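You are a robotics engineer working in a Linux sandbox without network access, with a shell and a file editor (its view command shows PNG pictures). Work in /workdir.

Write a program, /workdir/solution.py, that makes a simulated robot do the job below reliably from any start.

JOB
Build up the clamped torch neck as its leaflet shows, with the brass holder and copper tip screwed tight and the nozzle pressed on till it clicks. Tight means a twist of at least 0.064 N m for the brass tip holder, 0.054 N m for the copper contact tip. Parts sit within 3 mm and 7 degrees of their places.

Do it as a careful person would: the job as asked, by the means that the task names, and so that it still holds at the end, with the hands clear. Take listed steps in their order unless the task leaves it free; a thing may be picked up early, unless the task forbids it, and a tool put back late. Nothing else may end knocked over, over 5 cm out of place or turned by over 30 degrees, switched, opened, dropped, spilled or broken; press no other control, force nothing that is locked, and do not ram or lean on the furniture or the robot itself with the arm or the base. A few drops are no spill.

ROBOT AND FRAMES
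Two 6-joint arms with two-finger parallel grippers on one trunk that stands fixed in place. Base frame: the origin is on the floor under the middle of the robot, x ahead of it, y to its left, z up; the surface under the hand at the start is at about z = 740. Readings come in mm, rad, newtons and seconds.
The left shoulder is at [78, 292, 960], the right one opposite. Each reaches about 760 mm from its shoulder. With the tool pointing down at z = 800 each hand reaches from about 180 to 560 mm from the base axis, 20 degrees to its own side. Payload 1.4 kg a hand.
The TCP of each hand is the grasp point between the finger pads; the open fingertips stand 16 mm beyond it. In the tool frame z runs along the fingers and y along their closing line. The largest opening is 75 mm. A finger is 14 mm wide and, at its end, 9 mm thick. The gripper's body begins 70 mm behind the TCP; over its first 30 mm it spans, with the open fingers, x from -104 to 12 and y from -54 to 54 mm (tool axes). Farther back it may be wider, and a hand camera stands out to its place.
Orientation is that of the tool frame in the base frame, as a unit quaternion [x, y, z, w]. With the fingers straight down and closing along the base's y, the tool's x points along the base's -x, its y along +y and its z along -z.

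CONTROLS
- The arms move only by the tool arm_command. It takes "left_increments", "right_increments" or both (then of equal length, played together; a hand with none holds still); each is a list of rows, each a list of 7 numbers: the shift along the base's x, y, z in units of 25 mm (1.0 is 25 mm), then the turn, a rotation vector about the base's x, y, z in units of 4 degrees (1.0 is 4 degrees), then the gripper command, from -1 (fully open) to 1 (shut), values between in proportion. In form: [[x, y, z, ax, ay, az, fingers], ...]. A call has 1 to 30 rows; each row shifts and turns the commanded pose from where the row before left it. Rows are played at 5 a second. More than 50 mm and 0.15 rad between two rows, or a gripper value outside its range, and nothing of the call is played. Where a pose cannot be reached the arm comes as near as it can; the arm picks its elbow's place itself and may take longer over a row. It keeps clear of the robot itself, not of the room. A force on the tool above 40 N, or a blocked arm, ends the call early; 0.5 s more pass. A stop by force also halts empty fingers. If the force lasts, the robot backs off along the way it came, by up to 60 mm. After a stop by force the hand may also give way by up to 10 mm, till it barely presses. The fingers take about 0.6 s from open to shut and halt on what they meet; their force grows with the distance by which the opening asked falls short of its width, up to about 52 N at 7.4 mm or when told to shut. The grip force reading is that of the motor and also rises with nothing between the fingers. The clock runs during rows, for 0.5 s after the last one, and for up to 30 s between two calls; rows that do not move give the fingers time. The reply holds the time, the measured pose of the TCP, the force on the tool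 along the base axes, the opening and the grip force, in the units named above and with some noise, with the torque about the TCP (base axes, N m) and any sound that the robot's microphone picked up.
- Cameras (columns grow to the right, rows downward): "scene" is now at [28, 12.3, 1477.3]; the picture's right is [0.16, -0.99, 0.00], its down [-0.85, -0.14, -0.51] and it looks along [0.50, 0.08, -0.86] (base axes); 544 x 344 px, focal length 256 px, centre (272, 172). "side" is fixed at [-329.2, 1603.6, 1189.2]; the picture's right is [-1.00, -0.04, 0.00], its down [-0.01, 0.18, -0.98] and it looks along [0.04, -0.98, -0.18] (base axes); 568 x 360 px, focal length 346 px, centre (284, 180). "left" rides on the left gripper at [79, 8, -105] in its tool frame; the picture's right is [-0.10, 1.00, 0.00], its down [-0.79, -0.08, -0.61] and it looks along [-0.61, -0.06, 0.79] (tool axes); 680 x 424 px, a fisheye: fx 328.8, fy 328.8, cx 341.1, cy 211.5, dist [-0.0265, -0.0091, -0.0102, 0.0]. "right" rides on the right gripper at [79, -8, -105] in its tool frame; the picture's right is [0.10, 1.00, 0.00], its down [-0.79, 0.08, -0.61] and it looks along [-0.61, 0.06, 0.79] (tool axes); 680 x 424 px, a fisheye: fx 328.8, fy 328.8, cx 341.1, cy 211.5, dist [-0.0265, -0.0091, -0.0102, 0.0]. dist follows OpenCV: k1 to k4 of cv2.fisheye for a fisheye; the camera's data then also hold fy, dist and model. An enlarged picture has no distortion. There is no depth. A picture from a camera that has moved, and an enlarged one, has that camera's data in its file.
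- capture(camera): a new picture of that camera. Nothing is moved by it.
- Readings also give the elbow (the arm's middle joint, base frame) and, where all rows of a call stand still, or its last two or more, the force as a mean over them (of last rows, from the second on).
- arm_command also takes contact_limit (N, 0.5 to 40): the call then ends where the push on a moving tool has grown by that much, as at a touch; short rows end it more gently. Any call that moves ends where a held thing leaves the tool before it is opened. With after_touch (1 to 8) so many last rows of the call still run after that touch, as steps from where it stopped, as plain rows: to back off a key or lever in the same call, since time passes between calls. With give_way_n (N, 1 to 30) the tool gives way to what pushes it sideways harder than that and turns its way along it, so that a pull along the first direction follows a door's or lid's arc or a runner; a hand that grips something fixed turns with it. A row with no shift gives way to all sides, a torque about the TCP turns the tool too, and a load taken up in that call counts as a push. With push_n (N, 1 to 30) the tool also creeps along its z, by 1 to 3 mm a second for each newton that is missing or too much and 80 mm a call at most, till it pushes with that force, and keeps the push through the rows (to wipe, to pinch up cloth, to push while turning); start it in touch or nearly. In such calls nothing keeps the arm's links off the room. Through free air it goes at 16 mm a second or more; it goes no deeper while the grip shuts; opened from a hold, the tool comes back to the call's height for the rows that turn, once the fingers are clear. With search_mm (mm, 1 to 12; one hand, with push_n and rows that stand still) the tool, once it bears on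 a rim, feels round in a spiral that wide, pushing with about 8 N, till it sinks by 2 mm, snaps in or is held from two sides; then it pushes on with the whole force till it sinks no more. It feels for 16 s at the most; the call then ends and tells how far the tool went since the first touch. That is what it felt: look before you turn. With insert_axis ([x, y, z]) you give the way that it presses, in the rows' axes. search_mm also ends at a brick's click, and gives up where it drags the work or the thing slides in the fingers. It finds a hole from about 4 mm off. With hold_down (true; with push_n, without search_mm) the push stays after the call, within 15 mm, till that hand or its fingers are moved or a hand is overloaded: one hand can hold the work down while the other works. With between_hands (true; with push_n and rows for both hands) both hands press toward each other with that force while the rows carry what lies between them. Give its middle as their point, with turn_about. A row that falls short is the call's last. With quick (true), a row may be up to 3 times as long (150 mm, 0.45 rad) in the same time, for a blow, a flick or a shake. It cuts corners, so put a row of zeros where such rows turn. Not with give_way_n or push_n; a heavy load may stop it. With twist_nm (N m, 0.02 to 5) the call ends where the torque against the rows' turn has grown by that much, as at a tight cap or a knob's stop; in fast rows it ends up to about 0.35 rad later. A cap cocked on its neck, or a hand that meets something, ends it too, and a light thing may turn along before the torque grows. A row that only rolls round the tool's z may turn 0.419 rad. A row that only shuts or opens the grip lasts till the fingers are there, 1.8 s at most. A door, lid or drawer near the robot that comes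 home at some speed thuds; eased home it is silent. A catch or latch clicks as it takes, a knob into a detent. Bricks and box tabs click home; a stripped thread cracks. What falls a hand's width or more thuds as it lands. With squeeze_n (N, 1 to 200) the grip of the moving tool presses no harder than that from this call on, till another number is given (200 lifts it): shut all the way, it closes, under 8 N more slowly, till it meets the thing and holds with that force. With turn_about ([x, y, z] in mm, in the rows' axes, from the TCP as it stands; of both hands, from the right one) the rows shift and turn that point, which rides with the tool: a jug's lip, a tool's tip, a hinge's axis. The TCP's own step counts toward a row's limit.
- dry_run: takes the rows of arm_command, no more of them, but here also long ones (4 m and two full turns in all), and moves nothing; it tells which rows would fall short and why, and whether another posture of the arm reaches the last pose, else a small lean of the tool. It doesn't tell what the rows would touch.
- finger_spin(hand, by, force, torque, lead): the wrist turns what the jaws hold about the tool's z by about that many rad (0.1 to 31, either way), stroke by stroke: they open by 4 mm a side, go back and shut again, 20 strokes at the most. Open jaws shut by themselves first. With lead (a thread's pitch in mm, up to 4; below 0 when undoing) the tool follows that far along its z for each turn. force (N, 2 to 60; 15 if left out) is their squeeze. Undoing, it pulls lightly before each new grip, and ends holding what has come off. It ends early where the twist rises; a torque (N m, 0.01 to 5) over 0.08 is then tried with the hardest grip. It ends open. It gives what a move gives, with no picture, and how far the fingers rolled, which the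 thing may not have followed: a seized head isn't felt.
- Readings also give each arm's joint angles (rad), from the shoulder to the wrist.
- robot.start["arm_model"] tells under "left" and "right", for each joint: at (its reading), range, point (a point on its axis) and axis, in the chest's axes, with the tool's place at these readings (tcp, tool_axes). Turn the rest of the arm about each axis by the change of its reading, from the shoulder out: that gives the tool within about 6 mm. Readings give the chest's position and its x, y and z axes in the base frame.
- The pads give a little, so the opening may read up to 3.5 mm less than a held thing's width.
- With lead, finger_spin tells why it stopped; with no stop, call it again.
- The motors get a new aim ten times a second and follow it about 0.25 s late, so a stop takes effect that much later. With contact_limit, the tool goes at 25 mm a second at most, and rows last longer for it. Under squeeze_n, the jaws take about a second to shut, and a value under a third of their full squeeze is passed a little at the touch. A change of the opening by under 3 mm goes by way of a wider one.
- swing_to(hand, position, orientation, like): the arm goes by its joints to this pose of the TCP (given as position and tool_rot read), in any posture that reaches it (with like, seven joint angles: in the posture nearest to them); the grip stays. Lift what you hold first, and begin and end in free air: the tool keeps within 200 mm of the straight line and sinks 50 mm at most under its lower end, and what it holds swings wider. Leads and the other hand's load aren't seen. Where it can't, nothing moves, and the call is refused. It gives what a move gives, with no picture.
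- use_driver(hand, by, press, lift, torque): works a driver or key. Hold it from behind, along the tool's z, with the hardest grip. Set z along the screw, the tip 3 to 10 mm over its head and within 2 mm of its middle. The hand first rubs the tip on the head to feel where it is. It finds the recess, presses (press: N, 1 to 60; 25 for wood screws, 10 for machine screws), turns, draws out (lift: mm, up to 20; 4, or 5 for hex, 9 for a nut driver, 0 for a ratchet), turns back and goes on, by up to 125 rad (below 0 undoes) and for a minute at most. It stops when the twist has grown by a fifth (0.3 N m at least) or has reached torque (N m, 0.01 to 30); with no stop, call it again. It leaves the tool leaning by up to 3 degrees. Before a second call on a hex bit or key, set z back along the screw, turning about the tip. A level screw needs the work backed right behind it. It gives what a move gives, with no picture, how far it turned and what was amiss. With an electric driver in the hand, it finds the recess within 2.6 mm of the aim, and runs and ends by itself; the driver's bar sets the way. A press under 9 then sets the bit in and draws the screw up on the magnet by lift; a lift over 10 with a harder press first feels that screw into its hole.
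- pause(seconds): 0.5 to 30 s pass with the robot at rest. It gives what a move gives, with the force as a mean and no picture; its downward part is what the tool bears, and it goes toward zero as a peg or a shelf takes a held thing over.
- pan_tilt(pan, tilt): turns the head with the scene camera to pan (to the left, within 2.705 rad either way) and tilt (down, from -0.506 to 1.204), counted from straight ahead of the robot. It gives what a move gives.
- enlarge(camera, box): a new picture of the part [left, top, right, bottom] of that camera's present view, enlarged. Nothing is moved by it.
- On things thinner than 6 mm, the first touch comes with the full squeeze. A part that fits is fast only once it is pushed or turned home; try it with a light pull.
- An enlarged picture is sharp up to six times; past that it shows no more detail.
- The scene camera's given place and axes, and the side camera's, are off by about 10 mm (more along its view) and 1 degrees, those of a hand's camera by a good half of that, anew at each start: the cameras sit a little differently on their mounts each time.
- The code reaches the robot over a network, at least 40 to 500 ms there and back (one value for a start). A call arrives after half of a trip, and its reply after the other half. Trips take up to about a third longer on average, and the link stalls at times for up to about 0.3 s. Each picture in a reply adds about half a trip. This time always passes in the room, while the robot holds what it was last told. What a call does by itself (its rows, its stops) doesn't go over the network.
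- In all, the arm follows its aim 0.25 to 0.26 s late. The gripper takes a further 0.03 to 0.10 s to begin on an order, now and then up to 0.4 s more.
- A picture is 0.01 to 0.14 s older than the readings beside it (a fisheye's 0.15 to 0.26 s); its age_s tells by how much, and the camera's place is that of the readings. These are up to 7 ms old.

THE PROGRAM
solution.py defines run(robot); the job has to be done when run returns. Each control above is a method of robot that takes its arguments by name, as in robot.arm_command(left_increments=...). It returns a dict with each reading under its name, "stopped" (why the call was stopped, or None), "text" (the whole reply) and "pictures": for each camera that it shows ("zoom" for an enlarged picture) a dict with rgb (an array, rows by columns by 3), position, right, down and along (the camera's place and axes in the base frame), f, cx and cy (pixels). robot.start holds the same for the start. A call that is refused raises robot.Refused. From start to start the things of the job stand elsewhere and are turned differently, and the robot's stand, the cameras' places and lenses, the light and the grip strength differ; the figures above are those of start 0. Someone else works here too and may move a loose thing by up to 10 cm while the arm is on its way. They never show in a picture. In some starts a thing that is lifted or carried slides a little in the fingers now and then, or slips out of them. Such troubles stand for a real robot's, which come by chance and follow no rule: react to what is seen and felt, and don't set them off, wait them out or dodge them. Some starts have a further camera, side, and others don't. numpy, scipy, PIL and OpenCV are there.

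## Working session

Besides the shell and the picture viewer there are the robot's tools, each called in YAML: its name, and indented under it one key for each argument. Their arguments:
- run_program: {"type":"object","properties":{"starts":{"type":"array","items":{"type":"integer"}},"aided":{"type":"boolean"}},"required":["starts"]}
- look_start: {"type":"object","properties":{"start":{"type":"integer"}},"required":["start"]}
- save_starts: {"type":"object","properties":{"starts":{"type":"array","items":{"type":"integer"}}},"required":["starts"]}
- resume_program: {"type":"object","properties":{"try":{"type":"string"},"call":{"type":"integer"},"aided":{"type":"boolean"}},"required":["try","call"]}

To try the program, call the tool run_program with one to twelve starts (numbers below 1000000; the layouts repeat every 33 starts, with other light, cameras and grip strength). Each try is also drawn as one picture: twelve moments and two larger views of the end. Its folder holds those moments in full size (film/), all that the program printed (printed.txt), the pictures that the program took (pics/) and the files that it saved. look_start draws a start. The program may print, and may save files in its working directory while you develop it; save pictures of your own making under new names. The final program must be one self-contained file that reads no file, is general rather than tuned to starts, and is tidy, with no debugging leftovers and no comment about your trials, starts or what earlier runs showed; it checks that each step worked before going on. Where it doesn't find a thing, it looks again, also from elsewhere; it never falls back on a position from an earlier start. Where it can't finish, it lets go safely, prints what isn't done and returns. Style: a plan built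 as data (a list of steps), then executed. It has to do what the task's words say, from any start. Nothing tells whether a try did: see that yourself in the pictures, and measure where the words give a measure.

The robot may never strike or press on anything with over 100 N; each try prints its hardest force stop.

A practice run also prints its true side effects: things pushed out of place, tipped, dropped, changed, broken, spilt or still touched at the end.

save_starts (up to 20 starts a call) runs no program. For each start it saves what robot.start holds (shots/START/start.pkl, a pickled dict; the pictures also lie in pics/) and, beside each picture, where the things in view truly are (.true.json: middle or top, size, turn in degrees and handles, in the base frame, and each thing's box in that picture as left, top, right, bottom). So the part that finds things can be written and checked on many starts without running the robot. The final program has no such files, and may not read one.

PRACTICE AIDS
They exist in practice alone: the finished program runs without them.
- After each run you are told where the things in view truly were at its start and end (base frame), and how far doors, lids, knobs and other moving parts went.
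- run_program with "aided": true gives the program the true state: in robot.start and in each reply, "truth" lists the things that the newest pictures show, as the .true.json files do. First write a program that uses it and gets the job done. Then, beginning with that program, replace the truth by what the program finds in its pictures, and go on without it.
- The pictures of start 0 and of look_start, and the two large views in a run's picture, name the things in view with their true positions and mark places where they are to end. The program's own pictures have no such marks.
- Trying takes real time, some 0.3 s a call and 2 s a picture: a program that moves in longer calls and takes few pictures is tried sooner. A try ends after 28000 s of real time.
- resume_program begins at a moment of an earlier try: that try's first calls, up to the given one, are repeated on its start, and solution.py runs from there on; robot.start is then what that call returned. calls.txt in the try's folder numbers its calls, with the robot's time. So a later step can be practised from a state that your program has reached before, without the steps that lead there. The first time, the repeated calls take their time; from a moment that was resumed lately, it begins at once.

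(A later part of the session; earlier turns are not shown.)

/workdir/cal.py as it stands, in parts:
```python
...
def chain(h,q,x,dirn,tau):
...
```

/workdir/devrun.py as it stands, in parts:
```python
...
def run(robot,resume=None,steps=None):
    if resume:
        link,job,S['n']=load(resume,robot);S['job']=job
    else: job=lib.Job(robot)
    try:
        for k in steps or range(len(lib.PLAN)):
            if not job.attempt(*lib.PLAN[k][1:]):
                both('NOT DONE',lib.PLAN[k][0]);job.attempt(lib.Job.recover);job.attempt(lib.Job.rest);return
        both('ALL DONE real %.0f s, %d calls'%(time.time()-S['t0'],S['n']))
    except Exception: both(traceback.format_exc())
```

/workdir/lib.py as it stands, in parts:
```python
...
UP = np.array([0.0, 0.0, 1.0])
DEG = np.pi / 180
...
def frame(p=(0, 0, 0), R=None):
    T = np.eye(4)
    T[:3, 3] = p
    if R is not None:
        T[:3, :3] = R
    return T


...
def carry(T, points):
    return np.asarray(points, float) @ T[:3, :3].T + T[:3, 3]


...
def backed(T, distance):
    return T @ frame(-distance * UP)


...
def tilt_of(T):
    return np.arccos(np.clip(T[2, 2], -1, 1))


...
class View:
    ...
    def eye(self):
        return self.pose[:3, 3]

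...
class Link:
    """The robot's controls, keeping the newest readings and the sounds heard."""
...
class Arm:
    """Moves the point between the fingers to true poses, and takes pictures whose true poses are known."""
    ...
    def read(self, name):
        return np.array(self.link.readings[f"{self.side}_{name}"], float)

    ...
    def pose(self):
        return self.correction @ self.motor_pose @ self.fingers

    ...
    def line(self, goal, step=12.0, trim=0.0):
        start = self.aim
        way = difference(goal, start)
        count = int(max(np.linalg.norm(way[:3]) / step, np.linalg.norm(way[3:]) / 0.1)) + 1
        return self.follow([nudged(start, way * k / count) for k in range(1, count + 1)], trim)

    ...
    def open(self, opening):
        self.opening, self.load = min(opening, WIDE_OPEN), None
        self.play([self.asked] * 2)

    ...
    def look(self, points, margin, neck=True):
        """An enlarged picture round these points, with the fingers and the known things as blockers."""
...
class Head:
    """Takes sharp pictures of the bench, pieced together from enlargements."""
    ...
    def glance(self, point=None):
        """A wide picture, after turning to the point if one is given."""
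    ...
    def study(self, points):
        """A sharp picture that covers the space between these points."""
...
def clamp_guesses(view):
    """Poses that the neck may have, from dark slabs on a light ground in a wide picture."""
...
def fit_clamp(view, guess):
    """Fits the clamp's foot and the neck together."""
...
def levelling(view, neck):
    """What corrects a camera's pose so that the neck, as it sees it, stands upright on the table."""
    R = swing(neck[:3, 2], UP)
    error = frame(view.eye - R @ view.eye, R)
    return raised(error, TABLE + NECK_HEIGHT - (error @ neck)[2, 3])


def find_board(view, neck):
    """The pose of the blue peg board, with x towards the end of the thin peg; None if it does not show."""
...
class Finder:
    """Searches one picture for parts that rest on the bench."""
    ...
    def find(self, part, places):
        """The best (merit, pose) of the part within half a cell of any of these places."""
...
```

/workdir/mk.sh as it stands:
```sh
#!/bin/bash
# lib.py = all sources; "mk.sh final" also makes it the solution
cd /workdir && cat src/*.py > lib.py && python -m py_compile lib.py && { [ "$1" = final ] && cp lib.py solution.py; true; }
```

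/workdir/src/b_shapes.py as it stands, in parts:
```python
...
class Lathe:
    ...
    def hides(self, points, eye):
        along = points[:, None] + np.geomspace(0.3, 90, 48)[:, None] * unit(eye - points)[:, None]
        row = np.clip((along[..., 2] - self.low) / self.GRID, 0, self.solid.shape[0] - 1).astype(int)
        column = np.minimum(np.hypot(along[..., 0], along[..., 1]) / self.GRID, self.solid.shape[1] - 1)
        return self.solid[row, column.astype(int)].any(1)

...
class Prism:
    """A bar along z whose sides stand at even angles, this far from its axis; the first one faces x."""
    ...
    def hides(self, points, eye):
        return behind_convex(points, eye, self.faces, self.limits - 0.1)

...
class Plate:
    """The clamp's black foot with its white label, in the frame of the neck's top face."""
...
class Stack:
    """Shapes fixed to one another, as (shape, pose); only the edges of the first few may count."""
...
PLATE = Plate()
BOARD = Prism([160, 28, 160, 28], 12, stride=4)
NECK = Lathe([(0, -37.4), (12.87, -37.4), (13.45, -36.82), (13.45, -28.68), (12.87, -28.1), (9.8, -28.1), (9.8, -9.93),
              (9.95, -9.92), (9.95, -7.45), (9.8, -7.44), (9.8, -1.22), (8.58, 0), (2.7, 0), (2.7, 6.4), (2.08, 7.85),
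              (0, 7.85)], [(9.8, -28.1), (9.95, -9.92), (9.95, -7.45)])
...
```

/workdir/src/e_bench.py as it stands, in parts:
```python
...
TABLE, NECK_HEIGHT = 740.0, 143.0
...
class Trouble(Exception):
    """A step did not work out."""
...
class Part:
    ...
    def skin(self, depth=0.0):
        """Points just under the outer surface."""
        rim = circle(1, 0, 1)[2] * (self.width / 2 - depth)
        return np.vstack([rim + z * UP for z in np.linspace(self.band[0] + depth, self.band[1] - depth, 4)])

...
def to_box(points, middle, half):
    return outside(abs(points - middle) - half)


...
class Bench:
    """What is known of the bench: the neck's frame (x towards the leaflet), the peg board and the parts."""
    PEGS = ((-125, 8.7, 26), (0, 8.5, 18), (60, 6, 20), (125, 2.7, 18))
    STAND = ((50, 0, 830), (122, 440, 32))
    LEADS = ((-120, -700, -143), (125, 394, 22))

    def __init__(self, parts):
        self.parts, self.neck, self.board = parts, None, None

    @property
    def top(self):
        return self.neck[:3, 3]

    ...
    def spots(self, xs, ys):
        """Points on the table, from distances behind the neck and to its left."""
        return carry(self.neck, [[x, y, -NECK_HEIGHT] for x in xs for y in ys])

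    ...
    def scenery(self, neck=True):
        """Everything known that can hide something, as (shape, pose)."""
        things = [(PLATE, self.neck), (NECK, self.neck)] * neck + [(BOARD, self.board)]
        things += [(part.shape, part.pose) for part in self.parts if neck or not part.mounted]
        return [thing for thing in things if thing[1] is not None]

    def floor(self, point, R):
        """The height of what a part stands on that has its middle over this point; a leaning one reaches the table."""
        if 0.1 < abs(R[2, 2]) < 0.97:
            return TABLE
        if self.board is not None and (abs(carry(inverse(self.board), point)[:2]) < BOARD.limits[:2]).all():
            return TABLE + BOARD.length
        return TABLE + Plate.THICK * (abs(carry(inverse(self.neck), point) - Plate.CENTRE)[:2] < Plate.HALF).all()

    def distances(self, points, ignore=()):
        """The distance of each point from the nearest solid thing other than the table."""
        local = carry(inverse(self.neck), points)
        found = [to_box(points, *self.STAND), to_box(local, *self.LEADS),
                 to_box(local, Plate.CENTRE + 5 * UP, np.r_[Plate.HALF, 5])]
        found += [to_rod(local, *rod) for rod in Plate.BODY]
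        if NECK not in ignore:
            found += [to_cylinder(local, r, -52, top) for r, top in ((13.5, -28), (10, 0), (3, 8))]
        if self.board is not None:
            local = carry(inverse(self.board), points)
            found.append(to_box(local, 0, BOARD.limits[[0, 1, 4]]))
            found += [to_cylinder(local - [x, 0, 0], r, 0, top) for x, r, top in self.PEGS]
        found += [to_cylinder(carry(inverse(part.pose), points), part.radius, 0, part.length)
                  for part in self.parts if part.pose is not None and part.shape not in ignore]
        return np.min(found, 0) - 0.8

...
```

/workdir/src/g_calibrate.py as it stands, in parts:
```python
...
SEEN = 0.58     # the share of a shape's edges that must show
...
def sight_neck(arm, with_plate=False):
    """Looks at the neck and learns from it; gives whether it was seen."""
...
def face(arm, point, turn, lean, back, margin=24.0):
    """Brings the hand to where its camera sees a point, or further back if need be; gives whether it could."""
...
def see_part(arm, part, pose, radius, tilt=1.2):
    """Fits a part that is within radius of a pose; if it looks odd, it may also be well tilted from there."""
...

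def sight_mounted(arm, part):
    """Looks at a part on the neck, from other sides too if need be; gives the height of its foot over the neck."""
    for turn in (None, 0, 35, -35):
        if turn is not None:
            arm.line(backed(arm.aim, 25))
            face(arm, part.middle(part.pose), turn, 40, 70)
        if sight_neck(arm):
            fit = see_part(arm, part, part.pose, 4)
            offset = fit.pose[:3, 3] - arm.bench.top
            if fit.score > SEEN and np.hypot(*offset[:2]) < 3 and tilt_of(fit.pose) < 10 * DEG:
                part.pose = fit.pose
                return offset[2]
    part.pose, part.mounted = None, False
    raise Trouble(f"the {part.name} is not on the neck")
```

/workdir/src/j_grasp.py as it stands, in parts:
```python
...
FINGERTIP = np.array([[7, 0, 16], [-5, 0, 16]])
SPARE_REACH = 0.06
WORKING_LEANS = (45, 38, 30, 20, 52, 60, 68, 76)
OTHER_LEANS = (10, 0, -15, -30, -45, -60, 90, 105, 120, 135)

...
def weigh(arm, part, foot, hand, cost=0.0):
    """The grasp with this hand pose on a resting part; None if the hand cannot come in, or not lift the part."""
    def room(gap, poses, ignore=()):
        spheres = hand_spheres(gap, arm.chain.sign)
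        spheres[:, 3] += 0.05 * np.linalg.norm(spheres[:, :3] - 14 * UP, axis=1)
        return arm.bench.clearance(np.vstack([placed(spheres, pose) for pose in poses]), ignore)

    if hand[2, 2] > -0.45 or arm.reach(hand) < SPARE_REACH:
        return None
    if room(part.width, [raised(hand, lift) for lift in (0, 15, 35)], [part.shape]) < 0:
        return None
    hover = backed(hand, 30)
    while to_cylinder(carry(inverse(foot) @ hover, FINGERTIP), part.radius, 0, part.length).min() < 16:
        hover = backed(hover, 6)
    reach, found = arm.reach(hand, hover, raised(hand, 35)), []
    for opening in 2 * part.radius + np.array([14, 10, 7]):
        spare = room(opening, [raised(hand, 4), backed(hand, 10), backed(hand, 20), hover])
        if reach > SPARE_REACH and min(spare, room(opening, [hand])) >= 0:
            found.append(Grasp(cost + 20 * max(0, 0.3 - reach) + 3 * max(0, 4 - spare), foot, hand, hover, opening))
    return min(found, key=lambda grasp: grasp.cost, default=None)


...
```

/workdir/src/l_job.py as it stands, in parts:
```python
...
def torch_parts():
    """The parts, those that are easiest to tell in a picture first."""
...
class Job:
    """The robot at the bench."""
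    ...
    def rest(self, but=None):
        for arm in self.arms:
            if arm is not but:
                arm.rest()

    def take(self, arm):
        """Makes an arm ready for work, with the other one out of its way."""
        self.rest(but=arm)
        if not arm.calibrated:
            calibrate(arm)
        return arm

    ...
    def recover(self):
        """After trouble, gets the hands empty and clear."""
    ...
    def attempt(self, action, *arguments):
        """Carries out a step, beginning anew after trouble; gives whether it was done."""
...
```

```bash
cd /workdir && cat src/k_work.py src/l_job.py; cat lg.sh; cat solution.py
```

```text
# ---------------------------------------------------------------- handling the parts

# Where a part is aimed at each try to put it on, in mm forwards and to the left
AIMS = ((0, 0), (0, 0), (1.5, 0), (-1.5, 0), (0, 1.3), (0, -1.3), (3, 0), (-3, 0), (1.5, 2.4), (1.5, -2.4), (-1.5, 2.4),
        (-1.5, -2.4))
SEATED = 1.3    # how far over its seat a part that is home may seem to be


def pick_up(arms, arm, part, grasp, place):
    """Looks at a part from close by, grips it and lifts it; gives where it has to be set down on the way, if it has to."""
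    arm.shift = np.zeros(3)
    try:
        for _ in range(3):
            arm.opening = grasp.opening
            arm.travel(grasp.hover)
            sight_loose(arm, part, 16)
            former, (_, grasp, place) = grasp, plan_fetch(arms, part, [arm], grasp.hand)
            if angle_between(former.hand, grasp.hand) < 20 * DEG:
                break
        else:
            raise Trouble(f"it is not clear how the {part.name} lies")
    finally:
        part.tried.append(grasp.hand)
    part.pose, arm.opening = grasp.foot, grasp.opening
    arm.line(grasp.hover, 8, trim=0.5)
    arm.line(backed(grasp.hand, 14), 6, trim=0.5)
    sight_loose(arm, part, 5)
    arm.line(backed(grasp.hand, 5), 3, trim=0.5)
    arm.settle(grasp.hand, 2)
    arm.shut(FULL_SQUEEZE)
    arm.load, arm.hold, part.pose = part, inverse(grasp.hand) @ part.pose, None
    arm.line(raised(grasp.hand, 35), 6, trim=0.5)
    measure_hold(arm)
    return place


def set_down(arm, place):
    """Lowers the held part at a place till the table takes it, and leaves it there."""
    part, arm.shift = arm.load, np.zeros(3)
    arm.travel(raised(place.hand, 35))
    if not arm.holds(part):
        raise Trouble(f"the {part.name} is no longer between the fingers")
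    see_hold(arm)
    R = (place.hand @ arm.hold)[:3, :3]
    place.foot = frame(place.foot[:3, 3], swing(R[:, 2], place.foot[:3, 2]) @ R)
    place.hand = place.foot @ inverse(arm.hold)
    arm.settle(raised(place.hand, 12), 4)
    for height in np.arange(10.5, -14, -1.5):
        arm.line(raised(place.hand, height), 1.5)
        if arm.pose[2, 3] - arm.aim[2, 3] > 3:
            break
    arm.line(raised(place.hand, arm.pose[2, 3] - place.hand[2, 3] - 0.5), 1.5)
    arm.open(place.opening)
    part.pose = place.foot
    arm.line(backed(arm.aim, 10 + np.linalg.norm(difference(place.hover, place.hand)[:3])), 5, trim=0.5)


def take_bearings(arm):
    sight_neck(arm)
    measure_hold(arm)


def put_on(arm):
    """Feels the held part on to the neck, lowers it till it rests and lets go."""
    part, bench, arm.shift = arm.load, arm.bench, np.zeros(3)
    reach, base = stance(arm, part, arm.hold)
    if reach < 0 or purchase(part, inverse(arm.hold)) < 2:
        raise Trouble(f"the {part.name} lies badly in the fingers")

    def at(forward, height, tilt=0.0, left=0.0):
        return poised(arm.hold, base @ frame([forward, left, part.mouth + height], rotation([0, -tilt * DEG, 0])))

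    def foot():
        return (inverse(base) @ arm.pose @ arm.hold)[:3, 3] - part.mouth * UP

    arm.travel(at(0, bench.summit + 20 - part.mouth))
    for height in (bench.summit + 8 - part.mouth, 9):
        take_bearings(arm)
        arm.line(at(0, height), 4, trim=0.5)
    rest = part.loose - part.mouth
    for ahead, left in AIMS:
        way = np.add(part.way, [ahead, 0, 0])
        arm.line(at(*way[0] + [0, 4, 0], left), 3, trim=0.5)
        take_bearings(arm)
        arm.line(at(*way[0], left), 1.2, trim=np.array([0.5, 0.5, 0.9, 0.5, 0.5, 0.5]))
        arm.follow([at(*key, left) for a, b in zip(way, way[1:])
                    for key in np.linspace(a, b, int(max(abs(b - a) / [1.2, 1.2, 2.5])) + 2)[1:]])
        if foot()[2] < way[-1, 1] / 2 + 0.5 and np.hypot(*foot()[:2]) < 5:
            arm.follow([at(0, height) for height in np.linspace(way[-1, 1], rest, int(abs(rest - way[-1, 1]) / 2) + 2)])
            measure_hold(arm)
            if foot()[2] < min(rest + 5, rest / 2):
                break
        forward, left, _ = foot()
        arm.line(at(forward, 8, 0, left), 2)
    else:
        raise Trouble(f"the {part.name} does not go on")
    part.pose = spun(heading((arm.pose @ arm.hold)[:3, 0]), bench.top + part.loose * UP)
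    part.mounted = True
    arm.open(2 * part.radius + 14)
    arm.line(backed(arm.aim, 45), 6, trim=0.5)
    sight_mounted(arm, part)


class Wrench:
    """A hand at a part on the neck; it turns about the neck's axis, and angles count from the middle of its sweep."""
    STROKE, PITCH = 60 * DEG, 1.0

    def __init__(self, arm, part, higher, leans, sweep):
        self.arm, self.part, self.sweep, self.low = arm, part, sweep, part.low + higher
        self.height, self.angle, self.opening = part.pose[2, 3] - arm.bench.top[2], 0.0, 2 * part.radius + 12
        arm.opening, arm.shift = self.opening, np.zeros(3)
        body, found = hand_spheres(30, arm.chain.sign)[FINGER_SPHERES:], []
        for (rank, self.lean), turn in product(enumerate(leans), np.arange(-20, 21, 10) * DEG):
            self.centre = arm.outward(arm.bench.top) + turn
            hands = [self.hand(angle) for angle in (-sweep, 0, sweep)]
            room = min(arm.bench.clearance(placed(body, hand)) for hand in hands)
            found.append((min(arm.reach(*hands), 0.13, (room - 6) / 50) - rank / 100 - abs(turn) / 100, self.lean, self.centre))
        _, self.lean, self.centre = max(found)

    def hand(self, angle, down=0.0):
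        return frame(self.arm.bench.top + (self.height - down) * UP) @ grip(self.centre + angle, self.lean * DEG, self.low)

    def come_near(self):
        goal = self.hand(self.angle)
        if angle_between(self.arm.aim, goal) > 5 * DEG or np.linalg.norm(difference(self.arm.aim, goal)[:3]) > 55:
            self.arm.travel(backed(goal, 45))

    def sight(self):
        """Measures the part, and leaves the open fingers round it; gives how far it is over its seat."""
        self.come_near()
        self.height = sight_mounted(self.arm, self.part)
        self.come_near()
        self.arm.line(self.hand(self.angle), 6, trim=0.5)
        return self.height - self.part.seat

    def turn(self, angle, down=0.0, trim=0.0):
        angles = np.linspace(self.angle, angle, int(abs(angle - self.angle) / (7.6 * DEG)) + 2)[1:]
        self.angle = angle
        self.arm.follow([self.hand(step, down) for step in angles], trim)

    def shut(self, squeeze):
        self.arm.shut(squeeze)
        if not self.arm.holds(self.part):
            raise Trouble(f"the fingers have missed the {self.part.name}")

    def stroke(self, start, squeeze, length=STROKE, pieces=1, give=np.inf):
        """Grips, turns clockwise and opens; gives the twists felt, and whether the jaws were forced apart by give."""
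        self.turn(start, trim=0.5)
        if squeeze:
            self.shut(squeeze)
        narrowest, twists = self.arm.gap, []
        for angle in np.linspace(start, max(start - length, -self.sweep), pieces + 1)[1:]:
            self.turn(angle, down=1.5)
            lever = (self.arm.pose[:3, 3] - self.arm.bench.top) / 1000
            twists.append(self.arm.read("wrist_torque")[2] + np.cross(lever, self.arm.read("force"))[2])
            narrowest = min(narrowest, self.arm.gap)
            if forced := self.arm.gap > narrowest + give:
                break
        if squeeze:
            self.arm.open(self.opening)
            self.height = max(self.part.seat, self.height - self.PITCH * (start - self.angle) / (2 * np.pi))
        return twists, forced

    def leave(self):
        self.arm.line(backed(self.arm.aim, 45), 8, trim=0.5)


def screw_by_flats(arm, part):
    """Screws a hexagon on till it forces the jaws apart and no longer follows them, which takes over 0.1 N m."""
    wrench, before = Wrench(arm, part, 0, (45, 50, 55, 60), 40 * DEG), None
    for _ in range(12):
        left, yaw = wrench.sight(), heading(part.pose[:3, 0])
        if before is not None and abs(wrapped(yaw - before, 60 * DEG)) < 5 * DEG and left < SEATED:
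            return wrench.leave()
        start = wrapped(yaw + 20 * DEG - wrench.centre, 60 * DEG) + 10 * DEG
        for count in range(12 if left > 3 else 8):
            near_seat = wrench.height < part.seat + SEATED
            _, forced = wrench.stroke(start, 20, pieces=4 if near_seat else 1, give=0.5)
            if forced and near_seat:
                break
            start = wrench.angle + wrench.STROKE
        before = yaw if forced and count == 0 else None
    raise Trouble(f"the {part.name} does not come tight")


def screw_by_friction(arm, part, tight):
    """Screws a round part down to its seat, till the hardest grip slips on it at more than the twist called tight."""
    wrench = Wrench(arm, part, 3, (45, 50, 55, 60), 30 * DEG)
    left = wrench.sight()
    for _ in range(6):
        for _ in range(int(6 * max(left, 0) / wrench.PITCH) + 2):
            wrench.stroke(30 * DEG, FULL_SQUEEZE)
        if wrench.sight() < SEATED:
            gripping, idle = (np.mean([wrench.stroke(15 * DEG, squeeze, 25 * DEG, 2)[0] for _ in range(4)])
                              for squeeze in (FULL_SQUEEZE, 0))
            print(f"The {part.name} resists a twist of {gripping - idle:.3f} N m.")
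            if gripping - idle > tight:
                return wrench.leave()
        left = wrench.height - part.seat
    raise Trouble(f"the {part.name} does not come tight")


def press_home(arm, part):
    """Pushes a part straight down, harder and harder, till it clicks."""
    wrench = Wrench(arm, part, 8, (35, 40, 45, 50, 55, 60), 0.0)
    for _ in range(4):
        left = wrench.sight()
        if left < (2 if "snap" in arm.link.heard else 0.6):
            return wrench.leave()
        wrench.shut(FULL_SQUEEZE)
        start, sunk = arm.pose[2, 3], 0.0
        for force in np.arange(2, 31, 1.5):
            arm.push(wrench.hand(0, sunk), -force * UP)
            sunk = start - arm.pose[2, 3]
            if "snap" in arm.link.heard or sunk > left + 6:
                break
        arm.line(wrench.hand(0, sunk), 4)
        arm.open(wrench.opening)
        part.pose = raised(part.pose, -min(sunk, left))
    raise Trouble(f"the {part.name} does not click home")


# ---------------------------------------------------------------- the job

HOOK_ON = ((-3.5, 4, 15), (-3.5, -1.5, 15), (-0.5, -3, 15), (1.5, -4, 14), (1, -6.5, 6), (0.3, -9, 1))
SLIDE_IN = ((-2, 3, 0), (-2, -1, 0), (1.5, -2, 0), (0.5, -3, 0), (0, -6, 0))
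HOOK_OVER = ((-2.5, 4, 10), (-2.5, -1.2, 10), (-0.5, -2.5, 10), (1.5, -3.5, 9), (1, -6.5, 4), (0.3, -9, 1))


def torch_parts():
    """The parts, those that are easiest to tell in a picture first."""
    return [
        Part("insulator ring", RING, 29, 12, (0, 12), 0.8, (0.83, 0.14), True, 0, -28, -28, HOOK_ON),
        Part("copper contact tip", TIP, 10, 34, (8, 27), 11, (0.56, 0.46), False, 26, 21, 18, SLIDE_IN),
        Part("brass tip holder", HOLDER, 12, 26, (0, 26), 9, (0.17, 0.65), True, 7.85, 3, 0, SLIDE_IN),
        Part("nozzle", NOZZLE, 27, 76, (0, 54), 16, None, False, 24, -5, -16, HOOK_OVER),
        Part("gas diffuser", DIFFUSER, 20, 24, (0, 24), 4, (0.03, 0.06), True, 26, 0, 0, HOOK_ON)]


class Job:
    """The robot at the bench."""
    FOUND = 0.55
    NEAR, WIDE = (range(-260, 0, 80), range(-300, 200, 80)), (range(-260, 160, 80), range(-620, 280, 80))

    def __init__(self, robot):
        self.link, self.bench = Link(robot), Bench(torch_parts())
        self.head, self.arms = Head(self.link), [Arm(self.link, side, self.bench) for side in ("left", "right")]

    def survey(self):
        """Raises the arms out of the head's view, and finds the neck and the parts."""
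        bench, head = self.bench, self.head
        for arm in self.arms:
            arm.rise()
        for point in (None, [500, 0, TABLE], [400, 450, TABLE], [400, -450, TABLE]):
            for guess in clamp_guesses(head.glance(point)):
                head.glance(carry(guess, [-90, -50, -NECK_HEIGHT]))
                fit = fit_clamp(head.study(carry(guess, list(product((-70, 70), (-200, 60), (-150, 30))))), guess)
                if fit.score > 0.7:
                    head.error = levelling(head.wide, fit.pose)
                    bench.neck = head.error @ fit.pose
                    self.arms.sort(key=lambda arm: np.linalg.norm(bench.top - arm.chain.shoulder))
                    return self.look_over(self.NEAR)
        raise Trouble("the clamped neck is not in sight")

    def look_over(self, area):
        """Finds the peg board and the loose parts in an area, with the head."""
        bench, places = self.bench, self.bench.spots(*area)
        self.head.glance()
        view = self.head.study(np.vstack([places + corner for corner in product((-50, 50), (-50, 50), (0, 60))]))
        board = find_board(view, bench.neck)
        bench.board = bench.board if board is None else board
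        finder = Finder(view, bench)
        for part in bench.parts:
            if not part.mounted:
                merit, pose = finder.find(part, places)
                part.pose = pose if merit > self.FOUND else part.pose

    def search(self, part):
        """Looks for a lost part with the head, and then from above with the hands' cameras."""
        self.rest()
        self.look_over(self.WIDE)
        for spot in self.bench.spots((-190, -30), (-40, 150, -230, -420)):
            if part.pose is not None:
                return
            arm = self.take(min(self.arms, key=lambda arm: np.linalg.norm(spot - arm.chain.shoulder)))
            if face(arm, spot, 0, -10, 150):
                places = spot + list(product((-80, 0, 80), (-80, 0, 80), (0,)))
                merit, pose = Finder(arm.look(places, 40), self.bench).find(part, places)
                part.pose = pose if merit > self.FOUND else None
        if part.pose is None:
            raise Trouble(f"the {part.name} is nowhere to be seen")

    def rest(self, but=None):
        for arm in self.arms:
            if arm is not but:
                arm.rest()

    def take(self, arm):
        """Makes an arm ready for work, with the other one out of its way."""
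        self.rest(but=arm)
        if not arm.calibrated:
            calibrate(arm)
        return arm

    def mount(self, part):
        """Fetches a part, changing the grip on the table if need be, and puts it on the neck."""
        for _ in range(3):
            if part.pose is None:
                self.search(part)
            arm, grasp, place = plan_fetch(self.arms, part, self.arms)
            place = pick_up(self.arms, self.take(arm), part, grasp, place)
            if place is None:
                return put_on(arm)
            set_down(arm, place)
        raise Trouble(f"no good grip has been found on the {part.name}")

    def recover(self):
        """After trouble, gets the hands empty and clear."""
        for arm in self.arms:
            if arm.load is not None and arm.holds(arm.load):
                arm.line(raised(arm.aim, 40), 5, trim=0.5)
                place = resting_place(arm, arm.load, arm.hold)
                if place is None:
                    raise Trouble(f"there is no place to put the {arm.load.name} down")
                set_down(arm, place)
            elif abs(arm.q - RAISED)[1:].max() > 0.1:
                arm.open(max(arm.opening, arm.gap + 12))
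                arm.line(backed(arm.aim, 40), 6, trim=0.5)

    def do(self, name, fasten=None, *arguments):
        part = next(part for part in self.bench.parts if part.name == name)
        if not part.mounted:
            self.mount(part)
        if fasten:
            fasten(self.take(self.arms[0]), part, *arguments)

    def attempt(self, action, *arguments):
        """Carries out a step, beginning anew after trouble; gives whether it was done."""
        for count in range(6):
            try:
                if count and self.bench.neck is not None:
                    self.recover()
                action(self, *arguments)
                return True
            except Trouble as trouble:
                print(f"Trouble: {trouble}.")
        return False


PLAN = [
    ("find the neck and the parts", Job.survey),
    ("slide the insulator ring over the neck", Job.do, "insulator ring"),
    ("set the brass tip holder on the stud", Job.do, "brass tip holder"),
    ("screw the brass tip holder tight", Job.do, "brass tip holder", screw_by_flats),
    ("slide the gas diffuser over the holder", Job.do, "gas diffuser"),
    ("set the copper contact tip in the holder", Job.do, "copper contact tip"),
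    ("screw the copper contact tip tight", Job.do, "copper contact tip", screw_by_friction, 0.054),
    ("slide the nozzle over the tip", Job.do, "nozzle"),
    ("press the nozzle on till it clicks", Job.do, "nozzle", press_home),
    ("take the hands away", Job.rest)]


def run(robot):
    job = Job(robot)
    for index, (words, *step) in enumerate(PLAN):
        if not job.attempt(*step):
            job.attempt(Job.recover)
            job.attempt(Job.rest)
            print("Not done:", "; ".join(step[0] for step in PLAN[index:]))
            return
        print("Done:", words)
#!/bin/bash
# lg.sh START [from to] [grep pattern]: part of the last log of that start
f=$(ls -d /workdir/runs/*_start$1 | tail -1)/log.txt
awk -v a=${2:-0} -v b=${3:-99999} '{n=substr($1,2)+0} n>=a&&n<=b' $f | grep -E "${4:-.}" | sed -E 's/ +/ /g; s/\[ /[/g; s/ \]/]/g; s/\.0([],])/\1/g; s/insulator |brass tip |copper contact |gas //' | cut -c1-${W:-170}
import sys; sys.path.insert(0,'/workdir')
import devrun
def run(robot): devrun.run(robot)
```

```bash
cd /workdir && nproc && python - <<'EOF'
import re
def sub(path, old, new, count=1):
    s=open(path).read()
    assert s.count(old)>=1, (path, old)
    open(path,'w').write(s.replace(old,new,count))
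sub('src/b_shapes.py','BOARD = Prism([160, 28, 160, 28], 12, stride=4)\n','BOARD = Prism([160, 28, 160, 28], 12, stride=4)\nSTAND = Prism([122, 440, 122, 440], 64)\n')
sub('src/e_bench.py','''    STAND = ((50, 0, 830), (122, 440, 32))
''','''    ROBOT_STAND = frame([50, 0, 798])
''')
sub('src/e_bench.py','''* neck + [(BOARD, self.board)]''','''* neck + [(BOARD, self.board), (STAND, self.ROBOT_STAND)]''')
sub('src/e_bench.py','''        found = [to_box(points, *self.STAND), to_box(local, *self.LEADS),
                 to_box(local, Plate.CENTRE + 5 * UP, np.r_[Plate.HALF, 5])]''','''        found = [to_box(points, carry(self.ROBOT_STAND, STAND.length / 2 * UP), STAND.limits[[0, 1, 4]] / [1, 1, 2]),
                 to_box(local, *self.LEADS), to_box(local, Plate.CENTRE + 5 * UP, np.r_[Plate.HALF, 5])]''')
sub('src/e_bench.py','''    def floor(self, point, R):''','''    def hidden(self, part, pose, eye):
        """The share of a part that other things hide from an eye."""
        points, others = carry(pose, part.skin(1.0)[::3]), [thing for thing in self.scenery() if thing[0] is not part.shape]
        return Stack(others).hides(points, eye).mean()

    def floor(self, point, R):''')
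sub('src/j_grasp.py','''    return min(found, key=lambda grasp: grasp.cost, default=None)
''','''    if not found:
        return None
    grasp = min(found, key=lambda grasp: grasp.cost)
    hidden = max(arm.bench.hidden(part, foot, (pose @ arm.mount)[:3, 3]) for pose in (hover, backed(hand, CLOSE_LOOK)))
    grasp.cost += 10 * hidden
    return grasp if hidden < 0.6 else None
''')
sub('src/j_grasp.py','SPARE_REACH = 0.06\n','SPARE_REACH = 0.06\nCLOSE_LOOK = 14.0   # how far short of its grip the hand takes a last look\n')
sub('src/j_grasp.py','''None if the hand cannot come in, or not lift the part."""''','''None if the hand cannot see it, come in or lift it."""''')
sub('src/k_work.py','arm.line(backed(grasp.hand, 14), 6, trim=0.5)','arm.line(backed(grasp.hand, CLOSE_LOOK), 6, trim=0.5)')
sub('src/g_calibrate.py','''def sight_mounted(arm, part):''','''def seek_on_neck(arm, part):
    """Looks whether a lost part has stayed on the neck, in its place or caught on top."""
    for turn in (0, 35):
        if part.pose is None and face(arm, arm.bench.top + (part.mouth + 5) * UP, turn, 40, 90):
            sight_neck(arm)
            fits = [see_part(arm, part, frame(arm.bench.top + height * UP), 9) for height in (part.loose, part.mouth)]
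            fit = max(fits, key=lambda found: found.score)
            if fit.score > 0.7:
                part.pose, part.mounted = fit.pose, in_place(part, fit.pose, arm.bench.top)


def in_place(part, pose, top):
    offset = pose[:3, 3] - top
    return np.hypot(*offset[:2]) < 3 and offset[2] < part.loose + 4 and tilt_of(pose) < 10 * DEG


def sight_mounted(arm, part):''')
sub('src/g_calibrate.py','''            offset = fit.pose[:3, 3] - arm.bench.top
            if fit.score > SEEN and np.hypot(*offset[:2]) < 3 and tilt_of(fit.pose) < 10 * DEG:
                part.pose = fit.pose
                return offset[2]
''','''            if fit.score > SEEN and in_place(part, fit.pose, arm.bench.top):
                part.pose = fit.pose
                return fit.pose[2, 3] - arm.bench.top[2]
''')
s=open('src/l_job.py').read()
a=s.index('class Job:'); b=s.index('    def rest(self, but=None):')
s=s[:a]+'''class Job:
    """The robot at the bench."""
    LIKELY, SURE = 0.55, 0.72   # merits of a find
    NEAR, WIDE = (range(-260, 0, 80), range(-300, 200, 80)), (range(-260, 160, 80), range(-620, 280, 80))

    def __init__(self, robot):
        self.link, self.bench = Link(robot), Bench(torch_parts())
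        self.head, self.arms = Head(self.link), [Arm(self.link, side, self.bench) for side in ("left", "right")]

    def rise(self):
        for arm in self.arms:
            arm.rise()

    def survey(self):
        """Finds the neck, and then the parts."""
        bench, head = self.bench, self.head
        for point in (None, [500, 0, TABLE], [400, 450, TABLE], [400, -450, TABLE]):
            for guess in clamp_guesses(head.glance(point)):
                head.glance(carry(guess, [-90, -50, -NECK_HEIGHT]))
                fit = fit_clamp(head.study(carry(guess, list(product((-70, 70), (-200, 60), (-150, 30))))), guess)
                if fit.score > 0.7:
                    head.error = levelling(head.wide, fit.pose)
                    bench.neck = head.error @ fit.pose
                    self.arms.sort(key=lambda arm: np.linalg.norm(bench.top - arm.chain.shoulder))
                    return self.look_over(self.NEAR)
        raise Trouble("the clamped neck is not in sight")

    def look_over(self, area):
        """Finds the peg board and the loose parts in an area, with the head; gives the merit of each find."""
        bench, places, merits = self.bench, self.bench.spots(*area), {}
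        self.head.glance()
        view = self.head.study(np.vstack([places + corner for corner in product((-50, 50), (-50, 50), (0, 60))]))
        board = find_board(view, bench.neck)
        bench.board = bench.board if board is None else board
        finder = Finder(view, bench)
        for part in bench.parts:
            if not part.mounted:
                merits[part], pose = finder.find(part, places)
                if merits[part] > (self.LIKELY if part.pose is None else self.SURE):
                    part.pose = pose
        return merits

    def search(self, part):
        """Looks for a lost part with the head, then on the neck, then from above with the hands' cameras."""
        self.rest()
        best = self.look_over(self.WIDE)[part], part.pose
        if best[0] > self.SURE:
            return
        part.pose = None
        seek_on_neck(self.take(self.arms[0]), part)
        if part.pose is not None:
            return
        for spot in self.bench.spots((-190, -30), (-40, 150, -230, -420)):
            if best[0] > self.SURE:
                break
            arm = self.take(min(self.arms, key=lambda arm: np.linalg.norm(spot - arm.chain.shoulder)))
            if face(arm, spot, 0, -10, 150):
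                places = spot + list(product((-80, 0, 80), (-80, 0, 80), (0,)))
                best = max(best, Finder(arm.look(places, 40), self.bench).find(part, places), key=lambda find: find[0])
        if best[0] <= self.LIKELY:
            raise Trouble(f"the {part.name} is nowhere to be seen")
        part.pose = best[1]

'''+s[b:]
s=s.replace('''                self.search(part)
            arm, grasp''','''                self.search(part)
            if part.mounted:
                return
            arm, grasp''')
s=s.replace('''    def do(self, name''','''    def let_go(self):
        if self.bench.neck is not None:
            self.recover()
            self.rest()

    def do(self, name''')
s=s.replace('''            job.attempt(Job.recover)
            job.attempt(Job.rest)
''','''            job.attempt(Job.let_go)
''')
s=s.replace('''PLAN = [
''','''PLAN = [
    ("raise the arms out of the head's view", Job.rise),
''')
open('src/l_job.py','w').write(s)
sub('devrun.py',"job.attempt(lib.Job.recover);job.attempt(lib.Job.rest);return","job.attempt(lib.Job.let_go);return")
EOF
./mk.sh; cat t8.py t10.py; cat dbg.py
```

```text
2
from dbg import *
import time,sys
H=pickle.load(open('heads.pkl','rb'));ims=[];out={}
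for n,V,T in surveys([int(a) for a in sys.argv[1:]]):
    v=V[2];v.pose,neck,B=H[n];N=frame([*NECKS[n][:2],883],rotation(NECKS[n][2]*DEG*UP));M=N@inverse(neck)
    b=Bench(mkparts());b.neck,b.board=neck,B;F=Finder(v,b);t=time.time()
    places=carry(neck,[[x,y,-143] for x in np.arange(-260,30,80) for y in np.arange(-300,230,80)]);print(n,end=' ')
    for k in range(5):
        p=b.parts[k];m,p.pose=F.find(p,places);tr=T.get(p.name) or T.get('conical '+p.name)
        if p.pose is None: print('NONE',end=' ');continue
        e=carry(M,p.middle(p.pose))-tr['centre'] if tr else np.zeros(3)
        print('| %.2f %3.0f %3.0f %3.0f t%2.0f/%2.0f'%(m,*e,tilt_of(p.pose)/DEG,tr['tilt'] if tr else -1),end=' ')
        ims.append(draw(v,[(p.shape,p.pose)],1,(100,100),False))
    print('%.1fs'%(time.time()-t));out[n]=b
sheet(ims,15)
class L: robot=None;readings={'time':0}
if len(sys.argv)==1: save('benches.pkl',L(),out)
from dbg import *
import time,sys
class L: pass
B=load('benches.pkl',None)[1]
start=pickle.load(open('shots/0/start.pkl','rb'))
class R: pass
R.start=start
def desc(arm,g,part):
    h=inverse(g.foot)@g.hand;lean=np.degrees(np.arctan2(-h[2,0],-h[2,2]));tips=carry(h,FINGERTIP)
    return f"{arm.side[0]} c{g.cost:.0f} l{lean:.0f} lo{tips[:,2].min():.0f} o{g.opening-2*part.radius:.0f} p{purchase(part,h):.0f}"
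for n,b in B.items():
    if sys.argv[1:] and str(n) not in sys.argv[1:]: continue
    link=Link(R);arms=[Arm(link,s,b) for s in('left','right')];arms.sort(key=lambda a:np.linalg.norm(b.top-a.chain.shoulder));arms[0].calibrated=True
    print(n,arms[0].side[0],'D%.0f'%np.hypot(*(b.top-arms[0].chain.shoulder)[:2]),end=' ');t=time.time()
    for k in (0,2,4,1,3):
        p=b.parts[k];p.pose=p.about(p.middle(p.pose),p.level(p.pose[:3,:3]));m=p.middle(p.pose);m[2]=b.floor(m,p.pose[:3,:3])+p.depth(p.pose[:3,:3]);p.pose=p.about(m,p.pose[:3,:3])
        try:
            arm,g,place=plan_fetch(arms,p,arms);print('|',desc(arm,g,p),'' if place is None else 'RELAY %s'%show(place.foot),end=' ')
        except Trouble as e: print('|',e,end=' ')
        p.pose=raised(b.neck,p.seat);p.mounted=True
    print('%.1fs'%(time.time()-t))
from lib import *
from PIL import Image
import pickle
np.set_printoptions(precision=2,suppress=True,linewidth=170)
def draw(view,items,zoom=1,crop=None,flip=True,gamma=0.75):
    im=cv2.resize(view.rgb,None,fx=zoom,fy=zoom,interpolation=cv2.INTER_CUBIC)
    im=(255*(im/255.)**gamma).astype(np.uint8);pts=[]
    for shape,pose in items:
        _,px,n=view.outline(shape,pose,0.6)
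        if not len(px): continue
        d,w=[x[:,0] for x in view.edges_near(px,n,1.5)];pts.append(px)
        for uv,r,ww in zip(px,d,w):
            u,v=np.round((uv+.5)*zoom-.5).astype(int)
            cv2.circle(im,(int(u),int(v)),1 if zoom>1 else 0,(0,255,0) if abs(r)<1.2 and ww>.3 else (255,0,255),-1)
    if crop and pts:
        p=np.vstack(pts);c=((p.min(0)+p.max(0))/2*zoom).astype(int);w,h=crop
        im=np.pad(im,((h,h),(w,w),(0,0)))[c[1]+h-h//2:c[1]+h+h//2,c[0]+w-w//2:c[0]+w+w//2]
    return im[::-1,::-1] if flip else im
def sheet(ims,cols,path='/workdir/v/a.png'):
    h=max(i.shape[0] for i in ims);w=max(i.shape[1] for i in ims);rows=-(-len(ims)//cols)
    W=np.zeros((rows*h,cols*w,3),np.uint8)
    for k,i in enumerate(ims): W[k//cols*h:k//cols*h+i.shape[0],k%cols*w:k%cols*w+i.shape[1]]=i
    Image.fromarray(W).save(path)
import lib,os,copy
NAMES={'ring':'insulator ring','holder':'brass tip holder','diffuser':'gas diffuser','tip':'copper contact tip','nozzle':'conical nozzle'}
mkparts=torch_parts
def truth(link,name):
    return next((t for t in link.readings.get('truth',[]) if name in t['name']),None)
def from_truth(link,bench):
    for p in bench.parts:
        t=truth(link,p.name)
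        if t and not p.mounted: p.pose=frame([*t['centre'][:2],t['foot_top_z'][0]],rotation(UP*t['yaw']*DEG))
    t=truth(link,'blue peg board')
    if t: bench.board=frame([*t['centre'][:2],740],rotation(UP*t['yaw']*DEG))
def save(name,link,*objs):
    r=link.robot;link.robot=None
    ids={id(getattr(lib,n)):n for n in('NECK','RING','HOLDER','DIFFUSER','TIP','NOZZLE')}
    class P(pickle.Pickler):
        def persistent_id(s,o): return ids.get(id(o))
    P(open(name,'wb')).dump((link,)+objs);link.robot=r
    print('SAVED',name,'time',link.readings['time'])
def load(name,robot):
    class U(pickle.Unpickler):
        def persistent_load(s,n): return getattr(lib,n)
    o=U(open(name,'rb')).load();o[0].robot=robot
    if robot is not None: o[0].readings.update({k:v for k,v in robot.start.items() if k!='pictures'})
    return o
def show(T): return f"{T[:3,3]} z{np.degrees(T[:2,2])} yaw {np.degrees(heading(T[:3,0])):.1f}"
def dd(a,b): return difference(a,b)*[1,1,1,57.3,57.3,57.3]
import json,glob
def picfile(path):
    p=json.load(open(path[:-4]+'.json'));p['rgb']=np.asarray(Image.open(path).convert('RGB'));return p
NECKS={0:(558,-25,0),1:(558,75,0),2:(558,75,0),3:(558,-25,0),5:(558,175,0),6:(508,25,0),8:(518,-59,-45),9:(518,-59,-45),10:(508,25,0),11:(589,-59,-45),12:(518,-59,-45),13:(483,-307,-45),14:(589,-59,-45),15:(508,75,0),16:(412,448,45),17:(558,25,0),18:(508,125,0),19:(589,-59,-45)}
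def surveys(which=None):
    for n in which or NECKS:
        pics,T=pickle.load(open(sorted(glob.glob(f'/workdir/runs/03[012]_start{n}/survey.pkl'))[-1],'rb'))
        yield n,[View(*p,shrink=2) for p in pics],T
```

```bash
cd /workdir && (python t8.py > t8.out 2>&1 &) ; python t10.py 16 8 5 2>&1 | cut -c1-250; sleep 45; cut -c1-150 t8.out
```

```text
5 l D516 | l c1 l45 lo1 o14 p8  | l c0 l45 lo9 o14 p11  | l c0 l45 lo4 o14 p14  | l c0 l45 lo11 o14 p10  | l c1 l45 lo16 o14 p29  10.8s
8 r D519 | r c17 l60 lo1 o7 p7  | r c4 l45 lo12 o14 p8  | r c5 l60 lo4 o14 p13  | r c0 l45 lo11 o14 p10  | r c1 l45 lo16 o14 p29  22.4s
16 l D377 | l c4 l30 lo1 o14 p8  | l c0 l45 lo9 o14 p11  | l c0 l45 lo4 o14 p14  | l c2 l-30 lo11 o14 p10 RELAY [312.58 459.25 740.  ] z[0. 0.] yaw 90.0 | l c1 l45 lo16 o14 p29  27.1s
0 | 0.99   1   1  -0 t 0/ 0 | 0.98   0  -1  -0 t 0/ 0 | 0.80   1  -1  -0 t 0/ 0 | 0.86   0   1   0 t 1/ 0 | 0.88   1   0   0 t 1/ 0 4.8s
1 | 0.98   0  -1  -0 t 0/ 0 | 0.96  -0  -3   0 t 0/ 0 | 0.79  -0   0   0 t 0/ 0 | 0.94  -0   1   0 t 0/ 0 | 0.90   1  -0   0 t 0/ 0 4.1s
2 | 0.99  -0  -0   0 t 0/ 0 | 0.95  -0   1  -0 t 0/ 0 | 0.81   1  -2   0 t 0/ 0 | 0.98   1  -0   0 t 0/ 0 | 0.96   0  -2   0 t 0/ 0 3.9s
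3 | 1.00   2   0  -0 t 0/ 0 | 0.98   1  -0   0 t 0/ 0 | 1.00   1   0  -0 t 0/ 0 | 0.94   2   1  -0 t 0/ 0 | 0.89   2   0  -0 t 1/ 0 3.2s
5 | 1.00   1   0  -0 t 0/ 0 | 0.97   0  -2   0 t 0/ 0 | 0.89   1  -1   0 t 0/ 0 | 0.88  -0  -1   0 t 0/ 0 | 0.93   1  -1   0 t 0/ 0 3.9s
6 | 0.82   0  -1  -0 t44/44 | 0.97   1  -2  -0 t 0/ 0 | 0.75   1  -0   0 t 0/ 0 | 0.95  -0   1   0 t 0/ 0 | 0.86   0  -0  -0 t 1/ 0 7.1s
8 | 0.82   0  -1   0 t37/37 | 1.00   1  -1  -0 t 0/ 0 | 0.87   1  -2   0 t 0/ 0 | 0.94   2  -1   0 t 0/ 0 | 0.66   1  -1  -0 t91/90 21.1s
9 | 0.98   1  -1  -0 t 0/ 0 | 0.96   1  -1  -0 t 0/ 0 | 0.92   0  -2   0 t 0/ 0 | 0.88   1  -1  -0 t 0/ 0 | 0.94   1  -1   0 t 0/ 0 3.2s
10 | 0.99   0   1  -0 t 0/ 0 | 1.00   0  -1  -0 t 0/ 0 | 0.93   1   0  -0 t 0/ 0 | 0.91   0  -2   0 t 1/ 0 | 0.90   1  -2   0 t 1/ 0 3.4s
11 | 0.99   1  -1  -0 t 1/ 0 | 0.95   0   0   0 t 0/-1 | 0.92   0  -2  -0 t 0/ 0 | 0.94   1  -1  -0 t 0/ 0 | 0.86   1  -1  -0 t 0/ 0 3.3s
12 | 1.00   1  -1  -0 t 1/ 0 | 0.96  -0  -1   0 t 0/ 0 | 0.89   1  -2  -0 t90/90 | 0.95   1  -2   0 t 0/ 0 | 0.89   1  -2   0 t 0/ 0 4.7s
13 | 0.99  -1  -3  -0 t 0/ 0 | 0.97   1  -2  -0 t 0/ 0 | 0.92   1  -2  -0 t 0/ 0 | 0.90  -0  -2   0 t 0/ 0 | 0.84   0  -0  -0 t 1/ 0 3.4s
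14 | 0.99   2  -1  -0 t 1/ 0 | 0.96   2  -0   0 t 0/ 0 | 0.89   0  -1   0 t 0/ 0 | 0.97   1  -1   0 t 0/ 0 | 0.87   1  -1   0 t 1/ 0 2.5s
15 | 0.98   0  -1   0 t 0/ 0 | 0.96   1  -0  -0 t 0/ 0 | 0.78  -0  -1   0 t 0/ 0 | 0.98   1   0  -0 t 0/ 0 | 0.93   1  -1  -0 t 1/ 0 4.4s
16 | 0.99   0   0  -0 t 0/ 0 NONE | 0.97   1   1   0 t 0/ 0 | 0.87  -0  -0  -0 t 0/ 0 | 0.89  -0   1   0 t 0/ 0 4.0s
17 | 1.00   1  -3  -0 t 0/ 0 | 1.00  -1  -0  -0 t 0/ 0 | 0.96   0   0   0 t 0/ 0 | 0.94  -1  -2  -0 t 0/ 0 | 0.85  -1   0   0 t 1/ 0 3.6s
18 | 0.99   0   0  -0 t 0/ 0 | 0.95   1   0  -0 t 0/ 0 | 0.81   0  -1  -0 t90/90 | 0.95   1  -0   0 t 0/ 0 | 0.87  -0  -2   0 t 1/ 0 4.3s
19 | 0.99   1  -1  -0 t 0/ 0 | 0.95   1  -1  -0 t 0/ 0 | 0.87   1  -1  -0 t 0/ 0 | 0.93   1  -1   0 t 1/ 0 | 0.87   1  -2  -0 t 1/ 0 3.6s
SAVED benches.pkl time 0
```

```bash
cd /workdir && cat > ed.py <<'EOF'
def sub(path, old, new, count=1):
    s=open(path).read()
    assert s.count(old)>=1, (path, old)
    open(path,'w').write(s.replace(old,new,count))
EOF
python - <<'EOF'
from ed import sub
sub('src/e_bench.py','''[(BOARD, self.board), (STAND, self.ROBOT_STAND)]''','''[(BOARD, self.board)]''')
sub('src/e_bench.py','''        points, others = carry(pose, part.skin(1.0)[::3]), [thing for thing in self.scenery() if thing[0] is not part.shape]
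        return Stack(others).hides(points, eye).mean()''','''        things = Stack(self.scenery() + [(STAND, self.ROBOT_STAND)])
        return things.hides(carry(pose, part.skin(1.0)[::3]), eye, skip=part.shape).mean()''')
EOF
./mk.sh; python t8.py | tail -5 | cut -c1-150; python t10.py 16 6 12 18 2>&1 | cut -c1-280
```

```text
16 | 0.99   0   0  -0 t 0/ 0 | 0.76  -1   1  -0 t 0/ 0 | 0.97   1   1   0 t 0/ 0 | 0.87  -0  -0  -0 t 0/ 0 | 0.89  -0   1   0 t 0/ 0 4.7s
17 | 1.00   1  -3  -0 t 0/ 0 | 1.00  -1  -0  -0 t 0/ 0 | 0.96   0   0   0 t 0/ 0 | 0.94  -1  -2  -0 t 0/ 0 | 0.85  -1   0   0 t 1/ 0 3.6s
18 | 0.99   0   0  -0 t 0/ 0 | 0.95   1   0  -0 t 0/ 0 | 0.81   0  -1  -0 t90/90 | 0.95   1  -0   0 t 0/ 0 | 0.87  -0  -2   0 t 1/ 0 4.4s
19 | 0.99   1  -1  -0 t 0/ 0 | 0.95   1  -1  -0 t 0/ 0 | 0.87   1  -1  -0 t 0/ 0 | 0.93   1  -1   0 t 1/ 0 | 0.87   1  -2  -0 t 1/ 0 4.2s
SAVED benches.pkl time 0
6 l D546 | l c6 l68 lo1 o14 p8  | l c0 l45 lo9 o14 p11  | l c2 l38 lo7 o14 p11  | l c0 l45 lo11 o14 p10  | l c1 l45 lo16 o14 p29  13.0s
12 r D513 | r c5 l38 lo1 o14 p8  | r c5 l90 lo9 o14 p13 RELAY [ 314.02 -160.5   746.  ] z[57.3  0. ] yaw 116.6 | r c3 l45 lo11 o14 p10  | r c0 l45 lo11 o14 p10  | r c1 l45 lo16 o14 p29  50.7s
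16 l D377 | l c4 l30 lo1 o14 p8  | l c0 l45 lo9 o14 p11  | l c0 l45 lo4 o14 p14  | l c2 l-30 lo11 o14 p10 RELAY [312.58 459.25 740.  ] z[0. 0.] yaw 90.0 | l c1 l45 lo16 o14 p29  28.0s
18 l D500 | l c1 l45 lo1 o14 p8  | l c9 l68 lo9 o14 p12  | l c0 l45 lo4 o14 p14  | l c0 l45 lo11 o14 p10  | l c1 l45 lo16 o14 p29  17.1s
```

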